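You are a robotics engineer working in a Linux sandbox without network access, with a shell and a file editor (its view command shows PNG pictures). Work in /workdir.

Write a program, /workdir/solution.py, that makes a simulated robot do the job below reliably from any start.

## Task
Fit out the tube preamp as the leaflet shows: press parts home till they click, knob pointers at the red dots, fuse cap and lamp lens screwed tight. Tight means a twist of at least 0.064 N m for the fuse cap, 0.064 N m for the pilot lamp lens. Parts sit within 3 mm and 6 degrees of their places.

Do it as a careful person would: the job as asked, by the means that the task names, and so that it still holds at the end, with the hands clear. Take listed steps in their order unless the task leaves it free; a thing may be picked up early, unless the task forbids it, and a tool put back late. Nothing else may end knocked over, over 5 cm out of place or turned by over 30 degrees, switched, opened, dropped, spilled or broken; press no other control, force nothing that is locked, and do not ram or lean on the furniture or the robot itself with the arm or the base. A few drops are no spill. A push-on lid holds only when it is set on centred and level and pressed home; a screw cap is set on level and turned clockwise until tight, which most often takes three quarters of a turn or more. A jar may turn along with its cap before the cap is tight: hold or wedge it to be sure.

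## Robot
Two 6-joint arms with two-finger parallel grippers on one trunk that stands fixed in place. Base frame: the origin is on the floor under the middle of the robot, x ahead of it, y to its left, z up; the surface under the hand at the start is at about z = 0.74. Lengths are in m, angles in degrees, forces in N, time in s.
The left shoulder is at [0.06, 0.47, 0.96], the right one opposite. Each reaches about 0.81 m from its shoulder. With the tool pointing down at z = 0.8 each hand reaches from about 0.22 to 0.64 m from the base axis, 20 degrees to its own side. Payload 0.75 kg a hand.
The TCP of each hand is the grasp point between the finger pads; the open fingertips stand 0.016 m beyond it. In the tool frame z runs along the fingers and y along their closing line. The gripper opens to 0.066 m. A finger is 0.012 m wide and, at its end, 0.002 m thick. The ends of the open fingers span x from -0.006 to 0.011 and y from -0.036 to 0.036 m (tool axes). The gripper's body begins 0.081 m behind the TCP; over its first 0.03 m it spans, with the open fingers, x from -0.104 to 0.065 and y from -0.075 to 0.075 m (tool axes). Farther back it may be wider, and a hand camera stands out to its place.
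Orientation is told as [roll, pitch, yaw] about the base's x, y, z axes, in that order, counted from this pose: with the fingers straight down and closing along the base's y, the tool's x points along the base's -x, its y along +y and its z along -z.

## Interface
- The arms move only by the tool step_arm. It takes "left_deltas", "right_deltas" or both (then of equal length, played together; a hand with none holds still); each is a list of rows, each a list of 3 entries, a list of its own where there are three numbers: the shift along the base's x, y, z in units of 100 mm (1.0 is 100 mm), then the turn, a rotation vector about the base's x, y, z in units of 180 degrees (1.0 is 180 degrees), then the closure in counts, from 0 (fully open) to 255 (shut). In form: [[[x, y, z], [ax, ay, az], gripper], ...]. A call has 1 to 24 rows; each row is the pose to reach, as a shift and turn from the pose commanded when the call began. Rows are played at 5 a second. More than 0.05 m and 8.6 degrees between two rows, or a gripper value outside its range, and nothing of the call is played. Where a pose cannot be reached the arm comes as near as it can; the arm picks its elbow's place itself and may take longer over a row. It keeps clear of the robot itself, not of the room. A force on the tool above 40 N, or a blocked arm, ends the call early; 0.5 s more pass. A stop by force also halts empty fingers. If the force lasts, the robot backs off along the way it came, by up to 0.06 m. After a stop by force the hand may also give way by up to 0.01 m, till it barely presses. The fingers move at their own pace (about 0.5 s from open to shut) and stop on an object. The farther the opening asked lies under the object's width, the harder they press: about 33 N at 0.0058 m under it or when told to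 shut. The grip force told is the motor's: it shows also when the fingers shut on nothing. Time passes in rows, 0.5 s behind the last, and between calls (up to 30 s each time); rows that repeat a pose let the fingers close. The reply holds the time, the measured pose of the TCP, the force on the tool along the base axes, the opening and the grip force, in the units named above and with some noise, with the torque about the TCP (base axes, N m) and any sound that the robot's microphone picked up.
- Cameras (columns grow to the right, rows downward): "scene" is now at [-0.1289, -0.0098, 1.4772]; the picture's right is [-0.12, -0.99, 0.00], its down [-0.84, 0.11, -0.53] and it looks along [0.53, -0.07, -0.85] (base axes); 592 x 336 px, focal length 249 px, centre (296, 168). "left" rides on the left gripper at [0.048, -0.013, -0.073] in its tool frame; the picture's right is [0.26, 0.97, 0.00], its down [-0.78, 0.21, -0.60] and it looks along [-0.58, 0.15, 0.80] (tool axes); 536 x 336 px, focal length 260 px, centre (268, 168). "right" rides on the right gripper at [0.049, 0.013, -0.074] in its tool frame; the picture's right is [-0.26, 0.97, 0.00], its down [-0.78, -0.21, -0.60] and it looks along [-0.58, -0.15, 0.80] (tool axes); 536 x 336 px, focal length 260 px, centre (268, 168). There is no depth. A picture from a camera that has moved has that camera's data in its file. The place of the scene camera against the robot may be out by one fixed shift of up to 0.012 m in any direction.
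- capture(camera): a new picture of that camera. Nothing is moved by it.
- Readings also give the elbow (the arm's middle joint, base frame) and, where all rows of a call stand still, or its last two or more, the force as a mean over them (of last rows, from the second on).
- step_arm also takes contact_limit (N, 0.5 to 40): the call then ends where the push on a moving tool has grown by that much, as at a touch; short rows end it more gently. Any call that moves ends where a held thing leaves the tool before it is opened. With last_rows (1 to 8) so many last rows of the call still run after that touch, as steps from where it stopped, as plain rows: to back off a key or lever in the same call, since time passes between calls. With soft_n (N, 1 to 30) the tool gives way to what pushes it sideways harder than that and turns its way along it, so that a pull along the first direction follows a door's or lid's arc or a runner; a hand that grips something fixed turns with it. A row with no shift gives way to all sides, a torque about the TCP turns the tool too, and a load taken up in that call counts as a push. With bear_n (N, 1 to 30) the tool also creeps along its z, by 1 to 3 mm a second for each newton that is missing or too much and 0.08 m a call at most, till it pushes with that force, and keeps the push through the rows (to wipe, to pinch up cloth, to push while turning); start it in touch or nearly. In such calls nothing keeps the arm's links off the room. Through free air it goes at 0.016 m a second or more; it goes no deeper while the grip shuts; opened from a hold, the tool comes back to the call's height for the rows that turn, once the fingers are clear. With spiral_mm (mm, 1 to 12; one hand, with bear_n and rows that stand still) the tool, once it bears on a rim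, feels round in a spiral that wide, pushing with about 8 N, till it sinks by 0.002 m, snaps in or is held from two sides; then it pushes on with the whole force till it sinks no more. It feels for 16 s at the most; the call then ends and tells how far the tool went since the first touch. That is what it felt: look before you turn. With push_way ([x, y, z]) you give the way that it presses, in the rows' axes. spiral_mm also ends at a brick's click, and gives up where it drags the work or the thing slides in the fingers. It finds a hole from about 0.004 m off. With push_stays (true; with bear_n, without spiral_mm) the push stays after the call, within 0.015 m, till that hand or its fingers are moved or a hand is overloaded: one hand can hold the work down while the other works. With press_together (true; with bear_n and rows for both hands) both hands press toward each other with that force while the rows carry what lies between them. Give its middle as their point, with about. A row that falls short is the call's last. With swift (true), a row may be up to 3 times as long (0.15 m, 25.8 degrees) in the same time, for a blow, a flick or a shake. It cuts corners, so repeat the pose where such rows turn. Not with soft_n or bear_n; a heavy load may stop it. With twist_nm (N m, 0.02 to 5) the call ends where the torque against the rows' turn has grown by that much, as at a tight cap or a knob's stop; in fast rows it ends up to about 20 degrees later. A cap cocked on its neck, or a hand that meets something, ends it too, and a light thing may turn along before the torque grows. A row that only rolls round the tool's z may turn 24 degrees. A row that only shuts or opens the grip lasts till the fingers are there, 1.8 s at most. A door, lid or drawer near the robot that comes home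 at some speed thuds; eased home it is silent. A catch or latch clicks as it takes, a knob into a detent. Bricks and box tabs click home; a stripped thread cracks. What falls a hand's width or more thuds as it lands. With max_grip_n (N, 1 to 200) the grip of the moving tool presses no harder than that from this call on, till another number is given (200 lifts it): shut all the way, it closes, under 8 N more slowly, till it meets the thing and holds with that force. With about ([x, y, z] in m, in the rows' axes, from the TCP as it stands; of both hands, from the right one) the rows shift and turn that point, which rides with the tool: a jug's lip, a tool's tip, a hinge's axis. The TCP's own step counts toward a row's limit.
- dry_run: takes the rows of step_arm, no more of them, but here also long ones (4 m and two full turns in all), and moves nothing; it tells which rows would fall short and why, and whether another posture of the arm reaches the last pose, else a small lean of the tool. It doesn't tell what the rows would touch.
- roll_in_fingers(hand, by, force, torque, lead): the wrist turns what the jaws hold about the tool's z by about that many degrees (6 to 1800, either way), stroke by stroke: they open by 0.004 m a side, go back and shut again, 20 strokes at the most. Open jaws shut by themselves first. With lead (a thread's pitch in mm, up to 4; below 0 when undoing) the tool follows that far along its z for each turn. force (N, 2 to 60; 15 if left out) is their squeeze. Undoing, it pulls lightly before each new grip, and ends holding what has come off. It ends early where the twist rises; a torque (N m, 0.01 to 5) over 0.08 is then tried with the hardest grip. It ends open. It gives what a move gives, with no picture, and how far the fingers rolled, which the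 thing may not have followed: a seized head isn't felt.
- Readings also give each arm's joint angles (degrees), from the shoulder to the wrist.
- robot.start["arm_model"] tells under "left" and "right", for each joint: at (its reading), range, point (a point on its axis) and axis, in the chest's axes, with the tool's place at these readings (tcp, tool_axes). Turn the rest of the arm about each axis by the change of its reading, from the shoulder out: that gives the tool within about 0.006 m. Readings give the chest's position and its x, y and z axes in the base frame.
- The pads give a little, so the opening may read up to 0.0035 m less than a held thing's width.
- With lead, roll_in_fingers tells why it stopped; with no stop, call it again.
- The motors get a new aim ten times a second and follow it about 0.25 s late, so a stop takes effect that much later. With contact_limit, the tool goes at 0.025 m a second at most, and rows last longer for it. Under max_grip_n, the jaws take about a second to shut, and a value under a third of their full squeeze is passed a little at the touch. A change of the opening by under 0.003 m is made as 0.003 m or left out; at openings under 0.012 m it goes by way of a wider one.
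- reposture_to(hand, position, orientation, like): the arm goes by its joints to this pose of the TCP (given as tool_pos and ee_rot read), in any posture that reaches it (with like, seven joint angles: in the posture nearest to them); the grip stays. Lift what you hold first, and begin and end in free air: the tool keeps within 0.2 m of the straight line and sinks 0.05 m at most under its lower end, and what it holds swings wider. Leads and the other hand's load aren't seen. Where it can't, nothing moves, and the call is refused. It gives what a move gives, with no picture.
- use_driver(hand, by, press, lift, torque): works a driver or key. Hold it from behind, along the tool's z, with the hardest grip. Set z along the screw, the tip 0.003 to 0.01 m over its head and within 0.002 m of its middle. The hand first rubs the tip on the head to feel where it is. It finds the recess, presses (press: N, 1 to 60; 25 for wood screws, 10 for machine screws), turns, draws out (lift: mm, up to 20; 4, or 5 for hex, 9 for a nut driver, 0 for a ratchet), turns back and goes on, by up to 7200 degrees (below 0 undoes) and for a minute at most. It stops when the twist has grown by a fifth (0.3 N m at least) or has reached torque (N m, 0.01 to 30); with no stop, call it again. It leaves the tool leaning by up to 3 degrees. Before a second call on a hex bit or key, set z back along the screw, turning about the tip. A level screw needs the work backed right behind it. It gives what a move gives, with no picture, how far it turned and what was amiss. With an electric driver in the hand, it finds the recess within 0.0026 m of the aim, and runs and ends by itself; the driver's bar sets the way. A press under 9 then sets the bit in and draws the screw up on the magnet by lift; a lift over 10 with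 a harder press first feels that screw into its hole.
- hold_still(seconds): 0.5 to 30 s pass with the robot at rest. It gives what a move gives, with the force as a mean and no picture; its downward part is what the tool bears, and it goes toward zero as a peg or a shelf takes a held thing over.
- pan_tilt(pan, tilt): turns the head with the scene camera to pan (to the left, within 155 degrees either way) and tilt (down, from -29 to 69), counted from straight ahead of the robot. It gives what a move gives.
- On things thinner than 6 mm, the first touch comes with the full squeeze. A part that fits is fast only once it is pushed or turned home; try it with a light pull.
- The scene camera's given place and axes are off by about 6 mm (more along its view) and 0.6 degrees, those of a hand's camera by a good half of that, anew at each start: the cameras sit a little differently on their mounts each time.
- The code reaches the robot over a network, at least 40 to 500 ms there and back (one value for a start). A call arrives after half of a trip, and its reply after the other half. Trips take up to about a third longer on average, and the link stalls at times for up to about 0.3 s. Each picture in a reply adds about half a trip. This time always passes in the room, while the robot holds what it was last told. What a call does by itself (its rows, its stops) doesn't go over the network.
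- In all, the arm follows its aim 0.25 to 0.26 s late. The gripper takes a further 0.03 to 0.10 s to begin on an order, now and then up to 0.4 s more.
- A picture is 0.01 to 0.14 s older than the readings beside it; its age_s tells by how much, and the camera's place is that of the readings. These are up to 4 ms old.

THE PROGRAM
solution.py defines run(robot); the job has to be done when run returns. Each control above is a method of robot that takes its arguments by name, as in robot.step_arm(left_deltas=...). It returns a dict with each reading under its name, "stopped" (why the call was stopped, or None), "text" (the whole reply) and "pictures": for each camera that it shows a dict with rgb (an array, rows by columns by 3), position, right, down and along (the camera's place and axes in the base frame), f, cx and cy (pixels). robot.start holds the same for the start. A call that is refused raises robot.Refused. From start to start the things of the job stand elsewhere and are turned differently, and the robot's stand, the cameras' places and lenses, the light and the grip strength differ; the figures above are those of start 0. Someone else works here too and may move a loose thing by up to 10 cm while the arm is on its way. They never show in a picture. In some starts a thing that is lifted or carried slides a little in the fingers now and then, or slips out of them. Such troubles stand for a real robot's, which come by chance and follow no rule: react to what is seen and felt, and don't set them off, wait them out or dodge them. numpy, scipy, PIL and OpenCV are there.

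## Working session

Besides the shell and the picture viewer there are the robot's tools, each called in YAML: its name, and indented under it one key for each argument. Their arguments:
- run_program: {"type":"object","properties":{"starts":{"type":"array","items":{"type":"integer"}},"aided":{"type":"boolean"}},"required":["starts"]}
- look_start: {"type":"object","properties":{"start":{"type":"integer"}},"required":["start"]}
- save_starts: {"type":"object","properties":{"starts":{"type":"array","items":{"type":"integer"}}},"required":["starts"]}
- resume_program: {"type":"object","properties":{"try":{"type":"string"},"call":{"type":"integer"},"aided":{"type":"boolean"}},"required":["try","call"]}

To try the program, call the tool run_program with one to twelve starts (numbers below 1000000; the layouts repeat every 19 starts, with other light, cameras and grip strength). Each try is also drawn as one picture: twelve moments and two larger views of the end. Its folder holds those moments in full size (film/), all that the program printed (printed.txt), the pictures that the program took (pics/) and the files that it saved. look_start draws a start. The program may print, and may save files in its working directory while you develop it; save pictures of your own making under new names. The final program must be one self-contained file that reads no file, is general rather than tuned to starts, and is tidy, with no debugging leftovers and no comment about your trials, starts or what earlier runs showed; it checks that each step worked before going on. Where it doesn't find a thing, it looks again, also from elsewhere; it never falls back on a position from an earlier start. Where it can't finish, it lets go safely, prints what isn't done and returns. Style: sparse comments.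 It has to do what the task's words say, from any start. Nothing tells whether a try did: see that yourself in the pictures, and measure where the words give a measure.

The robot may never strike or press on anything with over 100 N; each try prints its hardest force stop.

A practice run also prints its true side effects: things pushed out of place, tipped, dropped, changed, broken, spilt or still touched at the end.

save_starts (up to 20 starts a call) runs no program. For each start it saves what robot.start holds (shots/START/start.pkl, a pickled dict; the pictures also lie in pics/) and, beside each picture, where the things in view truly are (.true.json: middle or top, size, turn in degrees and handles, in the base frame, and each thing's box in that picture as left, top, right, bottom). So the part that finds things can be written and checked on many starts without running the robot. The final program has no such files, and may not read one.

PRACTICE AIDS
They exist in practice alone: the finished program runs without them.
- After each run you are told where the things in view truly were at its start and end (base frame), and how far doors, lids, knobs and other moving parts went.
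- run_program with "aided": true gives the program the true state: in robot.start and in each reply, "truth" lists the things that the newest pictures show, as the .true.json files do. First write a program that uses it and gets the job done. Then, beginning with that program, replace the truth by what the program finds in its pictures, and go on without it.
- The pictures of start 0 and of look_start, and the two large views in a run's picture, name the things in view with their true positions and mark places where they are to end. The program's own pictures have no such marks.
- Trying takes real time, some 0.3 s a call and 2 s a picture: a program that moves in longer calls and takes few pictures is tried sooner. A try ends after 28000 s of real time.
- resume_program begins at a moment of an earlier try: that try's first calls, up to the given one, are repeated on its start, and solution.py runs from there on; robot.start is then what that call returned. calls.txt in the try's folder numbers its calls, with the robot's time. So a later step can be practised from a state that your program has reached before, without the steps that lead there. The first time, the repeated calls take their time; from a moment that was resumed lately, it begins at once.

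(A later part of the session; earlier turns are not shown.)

```bash
cd /workdir && cat src/g_job.py
```

```text
# ---------------------------------------------------------------- the job

# Views of the parts beside the chassis: the point looked at and its distance in mm, then rise and turn in degrees.
STOCK_VIEWS = [((0, 270, -30), 280, 57, 0), ((10, 245, -30), 270, 54, 40), ((10, 255, -30), 270, 54, -40),
               ((120, 265, -20), 240, 48, 0)]
TURNING_GRIP, EXTRA = 15, 0
RELAYS = MM * np.array([(-185, y) for y in (-50, -100, 0, -150, 50)])


class Job(Cell):
    """Fits the parts one by one, and looks at the outcome of each step."""

    def __init__(self, robot):
        super().__init__(robot)
        self.parts, self.done, self.arm = [], [], self.left
        self.load = self.held = self.imprint = None
        self.bias = np.eye(4)

    def others(self, part):
        return [other for other in self.parts if other is not part]

    # ------------------------------------------------------------ moving

    def use(self, arm):
        if arm is not self.arm:
            self.travel(self.rest_pose(self.arm))
            self.arm = arm

    def travel(self, goal):
        """Up, across and down to a tool pose, just high enough to clear everything."""
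        arm = self.arm
        if arm.astray:
            arm.rise(0.02)
        points = hand_points(max(arm.opening, arm.width))
        if self.load:
            points = np.r_[points, apply(self.held, part_points(self.load.kind))]
        for height in np.arange(min(arm.tool[2, 3], goal[2, 3], 0.2), 0.21, 8 * MM):
            up = arm.straight(arm.q, arm.lifted(arm.tool, height), 20 * MM)
            across = arm.curve(up[-1], arm.lifted(goal, height))
            swept = np.array([apply(arm.at(q), points) for q in np.linspace(up[-1], across[-1], 3 * len(across))])
            if min(clearance(swept, self.others(self.load)).min(), swept[..., 2].min() - RACK) > 13 * MM:
                break
        down = arm.straight(across[-1], goal, 15 * MM) if height > goal[2, 3] else []
        self.bias = np.eye(4)
        arrived = arm.follow(up + across + down)
        if self.load:
            self.check_load()
        if not arrived:
            raise Mishap('the arm met something on its way')

    def place_hand(self, goal):
        """Comes down onto a tool pose, with the error that the last picture showed taken off."""
        self.arm.descend(inv(self.bias) @ goal)

    # ------------------------------------------------------------ looking

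    def look(self):
        """A picture whose camera pose is corrected by the marks that it shows."""
        shot = self.arm.look()
        matches, camera, _ = match_marks(shot, shot.camera, (1.0 * MM, 0.3 * DEG))
        if matches >= 4:
            self.bias = camera @ inv(shot.camera)
        shot.camera = self.bias @ shot.camera
        return shot

    @property
    def tool(self):
        return self.bias @ self.arm.tool

    def view(self, target, distance, rise, turn):
        arm = self.arm
        heading = arm.heading(target) + turn
        R = leaning(heading, 57 - rise)
        goal = pose(R, target - distance * leaning(heading, 90 - rise)[:, 2] - R @ arm.mount[:3, 3])
        arm.opening = OPEN
        self.travel(arm.lifted(goal, 0))
        return self.look()

    def stand(self, shots, kind, T):
        """Refined pose of a standing part, on the level that suits it, and the share of its lines that agree."""
        reaches = (8, 5, 3, 2) if norm((shots[0].camera - T)[:3, 3]) < 0.13 else (4, 2.5, 1.5)
        shift, _ = fit_outline(shots, kind.shape, lambda v: pose(None, v) @ T, [4 * MM] * 3, reaches)
        T = pose(None, shift) @ T
        T[2, 3] = LEVELS[np.abs(LEVELS - T[2, 3]).argmin()]
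        shift, share = fit_outline(shots, kind.shape, lambda v: pose(None, (*v, 0)) @ T, [3 * MM] * 2, reaches[1:])
        T = pose(None, (*shift, 0)) @ T
        for shot in shots:
            T = with_pointer(shot, kind, T)
        return T, share

    def take_stock(self, arm):
        """Finds the loose parts on this arm's side of the chassis."""
        self.use(arm)
        shots = [self.view(MM * np.array(target) * [1, arm.sign, 1], distance * MM, rise, turn)
                 for target, distance, rise, turn in STOCK_VIEWS]
        self.parts = [part for part in self.parts if part.seated or part.pose[1, 3] * arm.sign < 0.16]
        poses = np.concatenate([shifted(pose(None, (0.04, 0.315 * arm.sign, z)), grid(0.15, 3 * MM)) for z in (MAT, HOLES)])

        def missing(kind):
            return kind.count - sum(part.kind is kind for part in self.parts)

        found = [(score, kind, T) for kind in KINDS if missing(kind)
                 for score, T in search(shots, kind, poses, missing(kind) + 2)]
        for score, kind, T in sorted(found, key=lambda entry: -entry[0]):
            if score > 0.39 and missing(kind) and clearance(apply(T, [UP * 0.01]), self.parts) > kind.radius:
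                self.parts.append(Part(kind, self.stand(shots, kind, T)[0]))

    def refine(self, shot, kind, T):
        """Pose of a part that stands close to T, and the share of its lines that agree."""
        shift, share = fit_outline([shot], kind.shape, lambda v: pose(None, v) @ T, MM * np.array([2, 2, 1.5]), (6, 4, 3, 2))
        return with_pointer(shot, kind, pose(None, shift * [1, 1, 0]) @ T), share

    def locate(self, part, span):
        """Looks at a part from near by, and round about if it is not where it was. Gives the picture."""
        shot, kind = self.look(), part.kind
        T, share = self.refine(shot, kind, part.pose)
        for _, rough in search([shot], kind, shifted(part.pose, grid(span, 1.5 * MM)), 1) if share < 0.6 else ():
            T, share = max((T, share), self.refine(shot, kind, rough), key=lambda fit: fit[1])
        score = likeness([shot], kind, T[None], 1.5)[0]
        say('locate %.2f %.2f' % (score, share), (T - part.pose)[:3, 3] / MM, 'yaw %.0f' % yaw_of(T), truth_of(self, kind, T))  #dev
        if share < 0.42 or score < 0.2:
            self.parts.remove(part)
            raise Mishap(f'a {kind.name} is no longer where it was')
        part.pose = T
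        return shot

    def see_load(self):
        """Finds how the held part lies in the fingers now, and gives the picture."""
        self.check_load()
        shot, part = self.look(), self.load
        held, fit = self.imprint.track(shot, self.tool @ pose(None, PAD), pose(None, -PAD) @ self.held)
        part.pose = with_pointer(shot, part.kind, self.tool @ pose(None, PAD) @ held)
        say('load %.2f' % fit, 'moved', unscrew(held @ inv(pose(None, -PAD) @ self.held))[[0, 2, 4]] / [MM, MM, DEG], 'tilt %.0f' % tilt_of(part.pose), 'yaw %.0f' % yaw_of(part.pose), 'bias', (self.tool - self.arm.tool)[:3, 3] / MM, truth_of(self, part.kind, part.pose))  #dev
        self.held = inv(self.tool) @ part.pose
        return shot

    def check_load(self):
        part = self.load
        if self.arm.width < 0.5 * part.kind.width:
            self.parts.remove(part)
            self.load = None
            raise Mishap(f'a {part.kind.name} has left the fingers')

    @property
    def foot(self):
        return (self.tool @ self.held)[:3, 3]

    # ------------------------------------------------------------ taking and putting

    def take(self, part, grasp):
        """Grips a part and lifts it. False if it stands too far from where the grasp was planned."""
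        arm, kind, planned = self.arm, part.kind, part.pose[:3, 3]

        def aim():
            return pose(None, part.pose[:3, 3] - planned) @ grasp

        arm.opening = kind.width + GAP
        tag('pre')  #dev
        self.travel(raised(grasp, 0.045))
        self.locate(part, 21 * MM)
        tag('at')  #dev
        for _ in range(3):
            if norm(part.pose[:3, 3] - planned) > 6 * MM:
                return False
            self.place_hand(aim())
            shot = self.locate(part, 9 * MM)
            error = (self.tool - aim())[:3, 3]
            say('grasp error', error / MM)  #dev
            if norm(error[:2]) < 2.3 * MM and abs(error[2]) < 3.5 * MM:
                break
            arm.rise(0.02)
        else:
            return False
        tag('shut')  #dev
        self.shut(part, shot, 12 if kind is FUSE else 200)
        self.imprint = Imprint(self.see_load(), kind, part.pose)
        tag('lift')  #dev
        arm.line(raised(arm.tool, 0.02), 4 * MM)
        self.check_load()
        return True

    def shut(self, part, shot, force):
        """Closes the fingers on a part, which they bring into their middle."""
        self.imprint = Imprint(shot, part.kind, part.pose)
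        self.arm.jaws(0, 3, max_grip_n=force)
        self.load, self.held = part, inv(self.tool) @ part.pose
        axis = self.held[:3, 2]
        self.held[:3, :3] = turn_between(axis, unit(axis * [1, 0, 1])) @ self.held[:3, :3]
        self.held[1, 3] = 0
        say('width %.1f' % (self.arm.width / MM))  #dev
        self.check_load()

    def hold_at(self, goal, put):
        """Carries the load to a pose in free air; a part without a key is turned as suits the planned tool pose."""
        arm, kind = self.arm, self.load.kind

        def tool_goal():
            turn = 0 if kind in KEYED and goal[2, 3] > PLATE else yaw_of(put @ self.held @ inv(goal)) * DEG
            return goal @ pose(rot(UP * turn)) @ inv(self.held)

        tag('high')  #dev
        self.travel(raised(tool_goal(), 0.02))
        self.see_load()
        tag('hover')  #dev
        for attempt in range(4):
            if attempt:
                arm.rise(0.014)
            self.place_hand(tool_goal())
            self.see_load()
            error = unscrew(inv(tool_goal() @ self.held) @ self.load.pose)
            say('hover error', error / np.repeat([MM, DEG], 3))  #dev
            if norm(error[:2]) < (1.5 + 0.5 * attempt) * MM and norm(error[3:]) < (2.5 + 0.5 * attempt) * DEG:
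                return
        raise Mishap(f'the {kind.name} could not be held over its place')

    def lower(self, height):
        self.arm.line(raised(self.arm.tool, height - self.foot[2]), 3 * MM, free=False, steady=True)
        self.check_load()

    def release(self):
        self.arm.let_go(self.load.kind.width + GAP)
        self.load = None

    def back_off(self, part):
        """Lifts the open fingers clear of the part between them."""
        tips = apply(self.tool, [0, 0, 0.017])[2]
        self.arm.rise(max(part.pose[2, 3] + part.kind.height + 0.016 - tips, 0.015))

    def set_down(self, goal, put):
        part = self.load
        self.hold_at(raised(goal, 5 * MM), put)
        tag('set')  #dev
        self.lower(goal[2, 3] - 3 * MM)
        part.pose = pose(rot(UP * yaw_of(part.pose) * DEG), np.r_[self.foot[:2], goal[2, 3]])
        self.release()
        self.back_off(part)

    def relay(self, part, seat):
        """Puts a part on the table in front of the chassis, where both arms reach it."""
        others = self.others(part)
        spots = [spot for spot in RELAYS if clearance(np.array([[*spot, TABLE + 0.01]]), others) > 0.04]
        for turn in sorted(range(-160, 181, 20), key=abs) if part.kind in KEYED else (0,):
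            for spot in spots[:2]:
                for arm in sorted(self.arms, key=lambda arm: -arm.sign * part.pose[1, 3]):
                    goal = pose(rot(UP * turn * DEG), (*spot, TABLE))
                    move = plan_move(arm, part, goal, others, part.kind in KEYED)
                    if move:
                        self.use(arm)
                        say('relay', describe(move))  #dev
                        if self.take(part, move[0]):
                            self.set_down(goal, move[1])
                        return
        raise Trouble(f'a {part.kind.name} stands where no hand can take it')

    # ------------------------------------------------------------ fitting

    def latched(self):
        return self.arm.heard.count('snap') > self.arm.heard.count('pop')

    def enter(self, seat, put):
        """Brings the load into its seat far enough to be let go of. True if it went straight in."""
        arm, kind = self.arm, seat.kind
        for _ in range(4):
            self.hold_at(seat.at(seat.entry + 3 * MM), put)
            tag('down')  #dev
            self.lower(seat.led - 2 * MM)
            say('lowered', (self.foot - seat.pose[:3, 3]) / MM, 'F', arm.force)  #dev
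            if self.foot[2] > seat.caught:
                arm.push(3, self.foot)
                say('nudged', (self.foot - seat.pose[:3, 3]) / MM, 'F', arm.force)  #dev
            straight = self.foot[2] < seat.caught
            if not straight:
                arm.bear(6)
            self.see_load()
            say('entered', (self.foot - seat.pose[:3, 3]) / MM, 'F', arm.force)  #dev
            if self.latched() or (self.foot[2] < seat.caught and norm((self.foot - seat.pose[:3, 3])[:2]) < 6 * MM):
                return straight
            arm.rise(seat.entry + 0.02 - self.foot[2])
        raise Mishap(f'the {kind.name} does not go in at {seat.name}')

    def push_until_click(self, point, forces):
        for force in forces:
            if self.latched() or not self.arm.push(force, point):
                break
            say('push', force, self.tool[:3, 3] / MM, self.arm.force)  #dev

    def press_home(self, seat):
        """Presses on the top of a part with the fingertips until it clicks."""
        arm, kind = self.arm, seat.kind
        top = seat.pose[:3, 3] + UP * (kind.height - 6.5 * MM * (kind is TUBE))
        headings = arm.heading(top) + np.arange(-60, 61, 15)
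        poses = [pose(leaning(heading, tilt), top) @ pose(None, (-5 * MM * (tilt > 0), 0, -16.5 * MM))
                 for tilt in TILTS for heading in headings]
        merit = merits(poses, 12 * MM, [part for part in self.parts if norm((part.pose - seat.pose)[:2, 3]) > 0.01])
        merit -= (0.2 * TILTS[:, None] + 0.04 * np.abs(headings - arm.heading(top))).ravel()
        goal = next(poses[k] for k in np.argsort(-merit) if arm.reaches(poses[k], 10))
        tag('press')  #dev
        say('goal', describe([goal]))  #dev
        arm.opening = 12 * MM
        self.travel(raised(goal, 0.028))
        self.look()  #dev
        self.place_hand(raised(goal, 9 * MM))
        arm.line(raised(inv(self.bias) @ goal, -MM), 3 * MM, free=False, steady=True)
        say('touch', self.tool[:3, 3] / MM, arm.force)  #dev
        self.push_until_click(top, (8, 14, 20, 25, 30))
        self.look()  #dev
        arm.let_go(12 * MM)
        arm.rise(0.02)

    def twist(self, axis, angle, rise, **options):
        """Turns the tool about an upright axis by an angle in degrees."""
        arm = self.arm
        start, q, path = arm.tool, arm.q, []
        for turn in np.linspace(0, angle, int(abs(angle) / 6.5) + 2)[1:]:
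            q = arm.must_solve(raised(axis @ pose(rot(UP * turn * DEG)) @ inv(axis) @ start, rise), q)
            path.append(q)
        return arm.follow(path, False, **options)

    def screw_tight(self, part, seat):
        """Turns a part clockwise, stroke by stroke, until it twice resists with more than the twist asked for."""
        arm, stops = self.arm, 0
        heading, tilt = plan_stroke(arm, seat, self.others(part))
        tag('screw')  #dev
        say('heading %.0f tilt %d' % (heading, tilt))  #dev
        for stroke in range(16):
            if arm.astray or not stroke:
                self.back_off(part)
                arm.line(raised(grasp_pose(part.kind, part.pose, heading, tilt), 0.025))
            self.place_hand(grasp_pose(part.kind, part.pose, heading, tilt))
            self.shut(part, self.inspect(part, seat), TURNING_GRIP if stops < 2 else 200)
            axis, start = inv(self.bias) @ seat.pose, arm.tool
            stops = 0 if self.twist(axis, -STROKE, -3 * MM, twist_nm=0.12) else stops + 1
            turned = -yaw_of(arm.tool @ inv(start))
            say('stroke %.0f' % turned, 'wound %.2f' % ((arm.aim - arm.q)[5] / DEG), 'M', arm.torque * 100, 'F', arm.force, 'w %.1f' % (arm.width / MM), (self.foot - seat.pose[:3, 3]) / MM)  #dev
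            self.release()
            if stops == 2 + EXTRA:
                return self.back_off(part)
            if not arm.astray:
                self.twist(axis, turned, 8 * MM)
        raise Trouble(f'the {part.kind.name} does not come tight')

    def inspect(self, part, seat):
        """Looks at a part that has been let go of in its seat, from between the open fingers."""
        shot, kind = self.look(), part.kind
        fits = []
        for lift in (0, 3 * MM, 7 * MM):
            T = raised(seat.pose, lift)
            v, share = fit_outline([shot], kind.shape, lambda v: T @ screw(np.r_[v, 0]), [MM, MM, 2 * MM, DEG, DEG], (5, 3, 2))
            fits.append((share, with_pointer(shot, kind, T @ screw(np.r_[v, 0]))))
        share, T = max(fits, key=lambda fit: fit[0])
        say('inspect %.2f' % share, unscrew(inv(seat.pose) @ T) / np.repeat([MM, DEG], 3), truth_of(self, kind, T))  #dev
        part.pose = pose(None, T[:3, 3]) if share > 0.4 else seat.pose
        return shot

    def install(self, part, seat, move):
        arm, kind = self.arm, seat.kind
        if not self.take(part, move[0]):
            return False
        arm.heard = ''
        straight = self.enter(seat, move[1])
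        if straight and kind in KEYED + (TUBE,):
            self.push_until_click(self.foot, (8, 14, 19))
        self.release()
        tag('after')  #dev
        self.inspect(part, seat)
        if kind in SCREWED:
            self.screw_tight(part, seat)
        else:
            self.back_off(part)
            if kind is not FUSE and not self.latched():
                self.press_home(seat)
        part.pose, part.seated = seat.pose, True
        say('DONE latched', self.latched())  #dev
        return True

    def fit(self, seat):
        """Gets a part of the right kind into the seat, by way of the table if no arm reaches both."""
        kind = seat.kind
        for _ in range(5):
            step(seat)  #dev
            try:
                loose = [part for part in self.parts if part.kind is kind and not part.seated]
                if not loose:
                    for arm in (self.arm, self.other(self.arm)):
                        self.take_stock(arm)
                    continue
                part = min(loose, key=lambda part: min(arm.distance(part.pose[:3, 3]) for arm in self.arms))
                for arm in sorted(self.arms, key=lambda arm: -arm.sign * seat.pose[1, 3]):
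                    move = plan_move(arm, part, seat.at(seat.led), self.others(part), kind in KEYED, 40 if kind is RECTIFIER else 28)
                    if move:
                        self.use(arm)
                        say('move', describe(move))  #dev
                        if self.install(part, seat, move):
                            return
                        break
                else:
                    self.relay(part, seat)
            except Mishap as why:
                print(f'{seat.name}: {why}')
                if self.load:
                    raise Trouble('stuck with a load')
                self.arm.rise(0.04)
                self.take_stock(self.arm)
        raise Trouble(f'no {kind.name} could be fitted at {seat.name}')
```

```bash
cd /workdir && cat src/b_see.py src/c_fit.py
```

```text
# ---------------------------------------------------------------- pictures

class Shot:
    """A picture with the pose of its camera in the frame of the chassis."""

    def __init__(self, picture, camera):
        self.rgb = np.asarray(picture['rgb'], np.float32)
        self.focal = picture['f']
        self.centre = np.array([picture['cx'], picture['cy']]) - 0.5
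        self.size = np.array(self.rgb.shape[1::-1])
        self.camera = camera
        self.free = np.ones(self.rgb.shape[:2], np.float32)
        self.blurs = {}

    def project(self, X, camera=None):
        camera = self.camera if camera is None else camera
        Y = (X - camera[:3, 3]) @ camera[:3, :3]
        return Y[..., :2] / np.maximum(Y[..., 2:], MM) * self.focal + self.centre

    def ground(self, uv, z=0.0):
        rays = np.c_[(uv - self.centre) / self.focal, np.ones(len(uv))] @ self.camera[:3, :3].T
        return self.camera[:3, 3] + rays * (z - self.camera[2, 3]) / np.minimum(rays[:, 2:], -1e-3)

    def blurred(self, sigma):
        if sigma not in self.blurs:
            self.blurs[sigma] = cv2.GaussianBlur(self.rgb, (0, 0), sigma)
        return self.blurs[sigma]

    def grain(self, sigma):
        """Direction of the edges at each pixel, with and without their sense, nearly free of their contrast."""
        if ('grain', sigma) not in self.blurs:
            light = np.log(self.blurred(0.7) + 20)
            slope = cv2.Sobel(light, -1, 1, 0, scale=1 / 8) + 1j * cv2.Sobel(light, -1, 0, 1, scale=1 / 8)
            slope = np.take_along_axis(slope, abs(slope).argmax(2)[..., None], 2)
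            way = slope / (abs(slope) + 1e-6)
            grain = np.dstack([way, way ** 2]) * abs(slope) / (abs(slope) + 0.04) * self.free[..., None]
            self.blurs['grain', sigma] = cv2.GaussianBlur(np.float32(np.dstack([grain.real, grain.imag])), (0, 0), sigma)
        return self.blurs['grain', sigma]

    def sample(self, uv, image=None, how=cv2.INTER_CUBIC):
        image = self.rgb if image is None else image
        flat = uv.reshape(-1, 2).astype(np.float32)
        grid = np.resize(flat, (len(flat) // 256 + 1, 256, 2))
        values = cv2.remap(image, grid, None, how, borderMode=cv2.BORDER_REPLICATE)
        return values.reshape(-1, *image.shape[2:])[:len(flat)].reshape(uv.shape[:-1] + image.shape[2:])

    def shows(self, uv, margin=1.0):
        inside = ((uv > margin) & (uv < self.size - 1 - margin)).all(-1)
        return inside & (self.sample(uv, self.free, cv2.INTER_NEAREST) > 0)


def camera_pose(picture):
    axes = np.c_[picture['right'], picture['down'], picture['along']]
    return pose(Rotation.from_matrix(axes).as_matrix(), picture['position'])


# The chassis frame has its origin in the middle of the top plate, x away from the robot.
# Printed marks as x, y and half sizes: four red dots, the dial ticks, then the words.
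SHAFTS = (128, 78, 20, -30)
MARKS = MM * np.array(
    [(-40.5, y, 2.8, 2.8) for y in SHAFTS]
    + [(-62 + 20 * np.cos(a * DEG), y + 20 * np.sin(a * DEG), 1.1, 1.1)
       for y in SHAFTS for a in (45, 90, 135, -45, -90, -135)]
    + [(35.29, 116.87, 2.7, 14), (35.29, 51.98, 2.7, 14), (35.35, -21.41, 2.5, 17.1),
       (-19.86, 128.59, 2.9, 4.9), (-19.84, 78.42, 2.9, 4.9), (-19.67, 28.13, 2.9, 4.9),
       (-19.82, -21.88, 2.9, 4.9), (-85.42, 129.05, 2.9, 13.2), (-85.62, 79.77, 2.9, 16.4),
       (-85.35, 20.88, 2.9, 13.1), (-85.6, -28.8, 2.9, 16.4), (-85.09, -83.21, 2.9, 14.7),
       (-85.52, -129.98, 2.9, 16.9)])
MARK_POINTS = np.c_[MARKS[:, :2], np.zeros(len(MARKS))]
DOTS = 28


def mark_centre(shot, camera, mark):
    """Where the ink of a printed mark is centred in the picture, if it stands free."""
    middle = np.r_[mark[:2], 0]
    if np.abs(shot.project(middle, camera) / shot.size - 0.5).max() > 0.5:
        return None
    pixel = norm(middle - camera[:3, 3]) / shot.focal
    pad, step = max(2.2 * MM, 3 * pixel), min(0.6 * pixel, 0.4 * MM)
    x, y = np.meshgrid(*[np.linspace(-h - pad, h + pad, int(2 * (h + pad) / step) + 1) for h in mark[2:]])
    X = np.stack([x, y, 0 * x], -1) + middle
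    uv = shot.project(X, camera)
    if np.abs(uv / (shot.size - 1) - 0.5).max() > 0.5:
        return None
    green = shot.sample(uv, shot.blurred(0.5))[..., 1]
    border = np.ones(green.shape, bool)
    border[1:-1, 1:-1] = False
    plane = np.stack([0 * x + 1, x, y], -1)
    paint = plane @ np.linalg.lstsq(plane[border], green[border], rcond=None)[0]
    if paint.min() < 70:
        return None
    ink = 1 - green / paint
    if ink.max() < 0.11 or np.abs(ink[border]).max() > 0.3 * ink.max() + 0.02:
        return None
    weight = np.maximum(ink - 0.15 * ink.max() - 0.015, 0)
    centre = (X * weight[..., None]).sum((0, 1)) / weight.sum()
    spread = np.sqrt(((X - centre) ** 2 * weight[..., None]).sum((0, 1)) / weight.sum())
    return shot.project(centre, camera) if spread[1] > 0.45 * mark[3] - 0.5 * MM else None


def fit_camera(shot, camera, X, uv, doubt, soft=2.0):
    """Camera pose that brings X onto uv, and its information matrix."""
    v, information = adjust(lambda v: (shot.project(X, shot.camera @ screw(v)) - uv).ravel() / 0.25,
                            np.repeat(doubt, 3), unscrew(inv(shot.camera) @ camera), soft)
    return shot.camera @ screw(v), information


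def match_marks(shot, camera, doubt):
    """Which marks agree with the refined camera pose, that pose, and its information."""
    for soft in (8, 2):
        centres = [mark_centre(shot, camera, mark) for mark in MARKS]
        seen = np.array([k for k, centre in enumerate(centres) if centre is not None])
        if not len(seen):
            return seen, camera, None
        uv = np.array([centres[k] for k in seen])
        camera, information = fit_camera(shot, camera, MARK_POINTS[seen], uv, doubt, soft)
    return seen[norm(shot.project(MARK_POINTS[seen], camera) - uv) < 0.7], camera, information


def correct_camera(shot):
    """The camera pose as the marks show it, where it is known within a few millimetres; or None."""
    best, found = 2, None
    for way in (0, 1, -1, 1j, -1j, 1 + 1j, 1 - 1j, -1 + 1j, -1 - 1j):
        guess = pose(None, 2.2 * MM * np.array([way.real, way.imag, 0])) @ shot.camera
        seen, camera, _ = match_marks(shot, guess, (1.0 * MM, 0.3 * DEG))
        worth = len(seen) + 2 * (seen >= DOTS).sum()
        if worth > best:
            best, found = worth, camera
        if best > 5:
            break
    return found


def find_marks(shot):
    """As match_marks, for a camera whose pose is known only roughly."""
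    doubt = (0.02, 0.15)
    paint = cv2.morphologyEx(shot.blurred(0.5), cv2.MORPH_CLOSE, np.ones((21, 21), np.uint8))
    ink = 1 - shot.blurred(0.5) / np.maximum(paint, 1)
    blobs, labels, stats, uv = cv2.connectedComponentsWithStats(np.uint8((ink[..., 1] > 0.17) & (paint[..., 1] > 100)))
    r, g = (np.bincount(labels.ravel(), ink[..., k].ravel(), blobs) for k in range(2))
    small = stats[:, 2:4].max(1) < 24
    uv, red = uv[small], ((r < 0.65 * g) & (stats[:, 4] > 6))[small]
    spots = shot.ground(uv)[:, :2] @ [1, 1j]
    dots = MARKS[:DOTS, :2] @ [1, 1j]
    unlike = (np.arange(DOTS) < 4)[:, None] != red
    guesses = []
    for i, j in permutations(np.nonzero(red & (abs(spots) < 0.3))[0], 2):
        for a, c in combinations(range(4), 2):
            k = (spots[i] - spots[j]) / (dots[a] - dots[c])
            if 0.7 < abs(k) < 1.4 and abs(np.angle(k)) < 0.4:
                gaps = abs((spots[i] + k * (dots - dots[a]))[:, None] - spots) + unlike
                votes = np.maximum(0, 1 - (gaps.min(1) / (7 * MM)) ** 2).sum()
                guesses.append((votes, gaps.argmin(1), gaps.min(1) < 6 * MM))
    found = [match_marks(shot, shot.camera, doubt)]
    for _, nearest, good in sorted(guesses, key=lambda guess: -guess[0])[:5]:
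        camera = shot.camera
        for soft, tolerance in ((200, 8), (12, 5), (6, 3), (3, 1.5)):
            if good.sum() >= 5:
                camera, _ = fit_camera(shot, camera, MARK_POINTS[:DOTS][good], uv[nearest[good]], doubt, soft)
                gaps = norm(shot.project(MARK_POINTS[:DOTS], camera)[:, None] - uv) + 99 * unlike
                nearest, good = gaps.argmin(1), gaps.min(1) < tolerance
        found.append(match_marks(shot, camera, doubt))
    return max(found, key=lambda match: len(match[0]))


def find_chassis(picture, height):
    """Rough pose of the chassis in the base frame, from its mint top and cream panel."""
    shot, cell = Shot(picture, camera_pose(picture)), 4 * MM
    xs, ys = np.arange(0.15, 0.95, cell), np.arange(-0.55, 0.55, cell)
    x, y = np.meshgrid(xs, ys, indexing='ij')
    r, g, b = np.moveaxis(shot.sample(shot.project(np.stack([x, y, 0 * x + height], -1))), -1, 0)
    plan = np.dstack([np.minimum(g, 1.25 * b) / 200, np.clip(4 * (g - r) / (g + 40), -0.6, 0.6)])
    x, y = np.meshgrid(np.arange(-35, 36) * cell, np.arange(-50, 51) * cell, indexing='ij')
    best = (0.0, None)
    for yaw in np.radians(np.arange(-30, 31, 2)):
        u, v = (x * np.cos(yaw) + y * np.sin(yaw)) / MM, (y * np.cos(yaw) - x * np.sin(yaw)) / MM
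        model = np.zeros(u.shape + (2,), np.float32) + np.float32([0.45, 0.0])
        model[(abs(u) < 95) & (abs(v) < 160)] = 0.8, 0.45
        model[(abs(u + 61) < 30) & (abs(v) < 156)] = 1.1, -0.05
        model[(abs(u - 62) < 38) & (abs(v + 110) < 40)] = 0.25, 0.0
        _, score, _, (j, i) = cv2.minMaxLoc(cv2.matchTemplate(np.float32(plan), model, cv2.TM_CCOEFF_NORMED))
        if score > best[0]:
            best = (score, pose(rot(UP * yaw), (xs[i + 35], ys[j + 50], height)))
    return best


# ---------------------------------------------------------------- outlines of round things

class Shape:
    """The visible lines of a solid of revolution, in mm above its foot.

    Walls are (z0, r0, z1, r1); rims are (z, r, halves) with 'n' for the near half, 'f' for the far one.
    """
    SAMPLES = 4

    def __init__(self, walls, rims):
        self.walls, self.rims = walls, rims

    def lines(self, eye):
        """Points and tangents, in short runs, for each place of the camera in the solid's frame."""
        reach, bearing, height = norm(eye[:, :2])[:, None], np.arctan2(eye[:, 1:2], eye[:, :1]), eye[:, 2:]
        points, tangents = [], []

        def add(angle, r, z, *way):
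            c, s = np.cos(angle), np.sin(angle)
            along, out, up = way
            points.append(np.stack(np.broadcast_arrays(r * c, r * s, z), -1))
            tangents.append(np.stack(np.broadcast_arrays(out * c - along * s, out * s + along * c, up + 0 * z), -1))

        def spread(runs):
            return (np.arange(runs * self.SAMPLES) + 0.5) / (runs * self.SAMPLES)

        for z0, r0, z1, r1 in np.reshape(self.walls, (-1, 4)) * MM:
            slope, t = (r1 - r0) / (z1 - z0), spread(max(1, round(np.hypot(z1 - z0, r1 - r0) / (7 * MM))))
            half = np.arccos(np.clip((r0 + slope * (height - z0)) / reach, -1, 1))
            for side in (-1, 1):
                add(bearing + side * half, r0 + t * (r1 - r0), z0 + t * (z1 - z0), 0, slope, 1)
        for z, r, halves in self.rims:
            half, t = np.arccos(np.clip(r * MM / reach, 0, 0.5)), 2 * spread(4) - 1
            for letter, angles in (('n', 0.9 * half * t), ('f', np.pi + (np.pi - half) * t)):
                if letter in halves:
                    add(bearing + angles, r * MM, z * MM, 1, 0, 0)
        shape = (len(eye), -1, self.SAMPLES, 3)
        return np.concatenate(points, 1).reshape(shape), np.concatenate(tangents, 1).reshape(shape)

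    def skin(self, step=0.4 * MM):
        """Points and normals all over a hull that lies a millimetre outside the solid."""
        corners = np.r_[np.reshape(self.walls, (-1, 2)), [rim[:2] for rim in self.rims]] + [0, 1]
        corners = np.r_[corners, [(corners[:, 0].min(), 0), (corners[:, 0].max() + 1, 0)]]
        hull, points, normals = cv2.convexHull(np.float32(corners))[:, 0] * MM, [], []
        for a, b in zip(hull, np.roll(hull, -1, 0)):
            up, out = unit(b - a)[::-1] * [1, -1]
            for z, r in np.linspace(a, b, int(norm(b - a) / step) + 1, endpoint=False):
                angles = np.linspace(0, 2 * np.pi, int(2 * np.pi * r / step), endpoint=False)
                ring = np.c_[np.cos(angles), np.sin(angles), np.ones(len(angles))]
                points.append(ring * [r, r, z])
                normals.append(ring * [out, out, up])
        return np.concatenate(points), np.concatenate(normals)

    def drawn(self, shot, poses):
        """Own points, pixels and unit normals of the lines for each of the poses."""
        R, p = poses[:, :3, :3], poses[:, :3, 3]
        own, tangents = self.lines(np.einsum('hji,hj->hi', R, shot.camera[:3, 3] - p))
        turned = R.transpose(0, 2, 1)[:, None]
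        X = own @ turned + p[:, None, None]
        uv = shot.project(X)
        way = unit(shot.project(X + 0.1 * MM * tangents @ turned) - uv)
        return own, uv, way[..., ::-1] * [1, -1]


def outline_scores(shot, shape, poses, blur):
    """How well the picture's edges run along the lines (summed over runs), and how many runs are in view."""
    image, scores, counts = shot.blurred(blur), [], []
    for first in range(0, len(poses), 500):
        _, uv, normal = shape.drawn(shot, poses[first:first + 500])

        def change(way):
            ahead, behind = (shot.sample(uv + s * blur * way, image, cv2.INTER_LINEAR) for s in (1, -1))
            return norm((ahead - behind).mean(2))

        across, along = change(normal), change(normal[..., ::-1] * [1, -1])
        seen = shot.shows(uv).all(2)
        scores.append((seen * (across - along) / (across + along + 12)).sum(1))
        counts.append(seen.sum(1))
    return np.concatenate(scores), np.concatenate(counts)


def nearest_edges(shot, uv, normal, reach):
    """For each run, the offset along its normal to the clearest edge nearby, and that edge's contrast."""
    steps = np.arange(-reach - 1, reach + 1.01, 0.25)
    profile = shot.sample(uv[:, :, None] + steps[:, None] * normal[:, :, None], shot.blurred(0.5)).mean(1)
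    slope, steps = norm(profile[:, 4:] - profile[:, :-4]), steps[2:-2]
    peak = (slope[:, 1:-1] >= slope[:, :-2]) & (slope[:, 1:-1] > slope[:, 2:])
    merit = peak * slope[:, 1:-1] / (slope[:, 1:-1] + 30) * np.exp(-(steps[1:-1] / reach) ** 2)
    best = merit.argmax(1) + 1
    a, b, c = (slope[np.arange(len(best)), best + k] for k in (-1, 0, 1))
    shift = np.clip(0.5 * (a - c) / np.minimum(a - 2 * b + c, -1e-6), -1, 1)
    return steps[best] + 0.25 * shift, b * (merit.max(1) > 0) * shot.shows(uv).all(1)


class Kind:
    """A kind of part. Sizes are given in mm; tints are (z, r, red, green, blue) on the side of the viewer."""

    def __init__(self, name, count, radius, height, grip, width, walls, rims, tints, pins=0):
        self.name, self.count, self.shape, self.tints = name, count, Shape(walls, rims), np.array(tints, float)
        self.radius, self.height, self.grip, self.width, self.pins = MM * np.array([radius, height, grip, width, pins])


TRANSFORMER = Kind('input transformer', 2, 18, 59, 31, 35, [(13, 17.6, 54, 17.6)],
                   [(59.2, 11.1, 'nf'), (8.4, 16.6, 'n')],
                   [(25, 17, 33, 47, 75), (45, 17, 37, 55, 88), (59, 5, 212, 205, 200), (58.5, 14.5, 72, 97, 147)], 7)
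RECTIFIER = Kind('rectifier', 1, 16, 82, 42, 28.5,
                 [(8, 15.5, 26, 15.5), (30, 14.6, 66, 14.6), (70, 14.1, 75, 13.1), (75, 12.4, 80, 8.1)],
                 [(7.9, 15.5, 'n'), (28, 16, 'n'), (70.3, 14.8, 'n')],
                 [(15, 14, 44, 23, 13), (22, 14, 44, 23, 13), (40, 12, 71, 66, 61), (55, 12, 47, 41, 37)], 7)
TUBE = Kind('small tube', 4, 10.5, 58, 27, 19.5,
            [(12, 10.3, 43, 10.3), (17, 7, 38, 7.5), (45, 10.6, 49, 9.1), (54, 1.7, 58, 1.2)],
            [(44.9, 10.3, 'n'), (50.1, 9.1, 'n'), (9.2, 10.4, 'n')],
            [(22, 7, 79, 69, 57), (32, 7, 62, 52, 42), (48, 8, 50, 46, 44)], 7)
SHIELD = Kind('tube shield', 4, 13, 63, 36, 24, [(14, 12.6, 60, 12.6)],
              [(63.1, 11.2, 'nf'), (63, 5.2, 'nf'), (60.6, 12.7, 'n'), (0, 13.2, 'n')],
              [(20, 12, 87, 88, 93), (45, 12, 90, 87, 89), (63, 8, 200, 195, 196), (63, 1, 25, 24, 25)])
FUSE = Kind('fuse', 1, 3.2, 32, 30, 5.3, [(11, 3.1, 32, 3.1)], [(31.9, 3, 'nf'), (25.7, 3, 'n')],
            [(17, 3, 157, 146, 137), (22, 3, 157, 146, 137), (5, 9, 25, 29, 34)])
CAP = Kind('fuse cap', 1, 10.5, 24, 15, 19.7, [(1, 10.3, 22, 10.3)], [(23.7, 9.9, 'nf'), (0.5, 10, 'n')],
           [(5, 10, 18, 21, 24), (16, 10, 21, 23, 25), (24, 5, 60, 58, 59), (24, 0, 60, 58, 59)])
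LENS = Kind('lamp lens', 1, 10.5, 21, 12, 19.2, [(12, 8.6, 16, 7.9), (16, 8.2, 20, 5.4)],
            [(0.3, 9.9, 'n'), (12, 9.1, 'n'), (17.4, 7.6, 'f')],
            [(5, 10, 49, 59, 68), (14, 8, 158, 90, 46), (18, 5, 200, 125, 58)])
GAIN = Kind('gain knob', 2, 16, 19, 15, 26.4, [(4, 14.3, 18, 13.5)], [(18.8, 13.5, 'nf'), (0.4, 15.7, 'n')],
            [(6, 14, 14, 16, 18), (13, 14, 14, 16, 18), (18.8, 9, 57, 55, 55)])
LEVEL = Kind('level knob', 2, 14, 19, 15, 24, [(4, 11.7, 18, 11.6)], [(19.1, 11.7, 'nf'), (0.1, 13.8, 'n')],
             [(6, 12, 98, 28, 27), (13, 12, 98, 28, 27), (19, 7, 214, 79, 74)])
KINDS = [TRANSFORMER, RECTIFIER, TUBE, SHIELD, FUSE, CAP, LENS, GAIN, LEVEL]


def tint_scores(shot, kind, poses):
    """How well the picture's colours agree with the kind's (summed over tints), and how many are in view."""
    axis, way = poses[:, None, :3, 2], shot.camera[:3, 3] - poses[:, None, :3, 3]
    out = unit(way - axis * (way * axis).sum(2, keepdims=True))
    uv = shot.project(poses[:, None, :3, 3] + MM * (kind.tints[:, :1] * axis + kind.tints[:, 1:2] * out))
    ratio = np.log((shot.sample(uv, shot.blurred(1.0), cv2.INTER_LINEAR) + 15) / (kind.tints[:, 2:] + 15))
    brighter = ratio.mean(2)
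    unlike = (brighter / 0.4) ** 2 + ((ratio - brighter[..., None]) ** 2).sum(2) / 0.13 ** 2
    seen = shot.shows(uv)
    return (seen / (1 + unlike)).sum(1), seen.sum(1)


def likeness(shots, kind, poses, blur=None):
    """From 0 to 1, how much each pose looks like the kind: by colour and, with a blur, by outline too."""
    total, seen = np.sum([tint_scores(shot, kind, poses) for shot in shots], 0)
    colour = total / (seen + 0.3 * len(kind.tints))
    if blur is None:
        return colour
    total, seen = np.sum([outline_scores(shot, kind.shape, poses, blur) for shot in shots], 0)
    return np.sqrt(colour * np.maximum(total, 0) / (seen + 5))


def shifted(T, shifts):
    poses = np.tile(T, (len(shifts), 1, 1))
    poses[:, :3, 3] += shifts
    return poses


def grid(half, step):
    """Level shifts within a square."""
    x, y = np.meshgrid(*[np.arange(-half, half + step / 2, step)] * 2)
    return np.c_[x.ravel(), y.ravel(), np.zeros(x.size)]


def fit_outline(shots, shape, place, doubt, reaches):
    """Fits v so that the shape at place(v) runs along the edges. Gives v and the share of lines that agree."""
    v, share = np.zeros(len(doubt)), 0.0
    for reach in reaches:
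        seen = []
        for shot in shots:
            own, uv, normal = (a[0] for a in shape.drawn(shot, place(v)[None]))
            offset, contrast = nearest_edges(shot, uv, normal, reach)
            pixel = norm(place(v)[:3, 3] - shot.camera[:3, 3]) / shot.focal
            shown = shot.shows(uv).all(1)
            seen.append((shot, own[shown], (uv + offset[:, None, None] * normal)[shown], normal[shown],
                         (contrast / (contrast + 15))[shown], np.hypot(0.35, 0.25 * MM / pixel)))

        def errors(v):
            return np.concatenate([((shot.project(apply(place(v), own)) - uv) * normal).sum(2).mean(1) / scatter
                                   for shot, own, uv, normal, _, scatter in seen])

        weight = np.concatenate([entry[4] for entry in seen])
        v, _ = adjust(lambda v: errors(v) * weight, doubt, v, rounds=3)
        share = ((np.abs(errors(v)) < 1.5) & (weight > 0.3)).sum() / (len(weight) + 3)
    return v, share


def search(shots, kind, poses, most):
    """The likeliest distinct places of a kind among the poses, as (likeness, pose)."""
    poses = poses[np.argsort(-likeness(shots, kind, poses))[:400 * most]]
    scores, found = likeness(shots, kind, poses, 2.0), []
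    while len(found) < most and scores.max() > 0:
        rough = poses[scores.argmax()]
        scores[norm(poses[:, :3, 3] - rough[:3, 3]) < kind.radius + 8 * MM] = 0
        nearby = shifted(rough, grid(4 * MM, MM))
        finer = likeness(shots, kind, nearby, 1.2)
        found.append((finer.max(), nearby[finer.argmax()]))
    return sorted(found, key=lambda entry: -entry[0])


def with_pointer(shot, kind, T):
    """The pose of a knob, turned about its axis so that x runs along the white pointer, if that shows."""
    if kind not in (GAIN, LEVEL):
        return T
    angles, offsets = np.radians(np.arange(0, 360, 2.0)), MM * np.arange(-4, 4.01, 0.25)
    radii = np.linspace(2.5 * MM, kind.radius - 5.5 * MM, 7)

    def strip(angle):
        spots = np.exp(1j * angle)[..., None, None] * (radii[:, None] + 1j * offsets)
        uv = shot.project(apply(T, np.stack([spots.real, spots.imag, 0 * spots.real + kind.height], -1)))
        white = np.log(shot.sample(uv, shot.blurred(0.5))[..., 1] + 20)
        return white[..., 8:-8] - np.maximum(white[..., :-16], white[..., 16:])

    ridges = np.sort(strip(angles), 1)[:, :5].mean(1)
    angle = angles[ridges.max(1).argmax()]
    if ridges.max() < 0.12:
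        return T
    for _ in range(3):
        ridge = strip(angle)
        weight = np.maximum(ridge - 0.4 * ridge.max(1, keepdims=True), 0) + 1e-6
        middles = weight @ offsets[8:-8] / weight.sum(1)
        angle = angle + np.polyfit(radii, middles, 1, w=np.sqrt(weight.sum(1)))[0]
    return T @ pose(rot(UP * angle))


class Imprint:
    """How a part looks from near by, fixed to its surface so that it can be found again in the fingers."""
    COARSE, FINE = 2.5, 0.8

    def __init__(self, shot, kind, T):
        points, normals = kind.shape.skin()
        uv = shot.project(apply(T, points))
        facing = ((apply(inv(T), shot.camera[:3, 3]) - points) * normals).sum(1) > 0
        points, uv = (a[facing & shot.shows(uv)] for a in (points, uv))
        self.spots = {}
        for blur, cell in ((self.COARSE, 4), (self.FINE, 2)):
            spread = np.unique(np.round(uv / cell) @ [1, 1000], return_index=True)[1]
            grain = shot.sample(uv[spread], shot.grain(blur), cv2.INTER_LINEAR)
            best = np.argsort(-norm(grain))[:len(spread) // 2 + 50]
            self.spots[blur] = points[spread[best]], grain[best]

    def scores(self, shot, poses, blur):
        (points, then), scores = self.spots[blur], []
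        for T in np.array_split(poses, len(poses) // 200 + 1):
            uv = shot.project(points @ T[:, :3, :3].transpose(0, 2, 1) + T[:, None, :3, 3])
            now, seen = shot.sample(uv, shot.grain(blur), cv2.INTER_LINEAR), shot.shows(uv)
            both, old, new = ((seen * (a * b).sum(-1)).sum(1) for a, b in ((now, then), (then, then), (now, now)))
            scores.append(both / np.sqrt(old * new + 1e-3))
        return np.concatenate(scores)

    def track(self, shot, pad, held):
        """Pose of the part against the pads after it has slid or pivoted between them, and how well that fits."""
        sight = unit(apply(inv(pad), shot.camera[:3, 3]) * [1, 0, 1])
        ways = np.array([np.r_[np.cross([0, 1, 0], sight) * MM, 0, 0, 0], np.r_[sight * 3 * MM, 0, 0, 0],
                         [0, 0, 0, 0, 3 * DEG, 0], [0, 0.7 * MM, 0, 0, 0, 0], [0, 0, 0, DEG, 0, 0]])

        def merit(steps, blur):
            V = steps @ ways
            cost = np.c_[V[:, :3] @ held[:3, :3] * [14, 14, 3], V[:, 3:] * [0.7, 0.25, 0]]
            return self.scores(shot, pad @ screws(V) @ held, blur) - norm(cost)

        steps = np.mgrid[-14:15, -4:5, -7:8, 0:1, 0:1].reshape(5, -1).T
        best = steps[merit(steps, self.COARSE).argmax()]
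        around = np.r_[np.mgrid[-1:2, -1:2, -1:2, 0:1, 0:1].reshape(5, -1).T, np.eye(5)[3:], -np.eye(5)[3:]]
        for size in np.repeat([0.6, 0.3, 0.15, 0.08], 4):
            merits = merit(best + size * around, self.FINE)
            best = best + size * around[merits.argmax()]
        return screw(best @ ways) @ held, merits.max()
```

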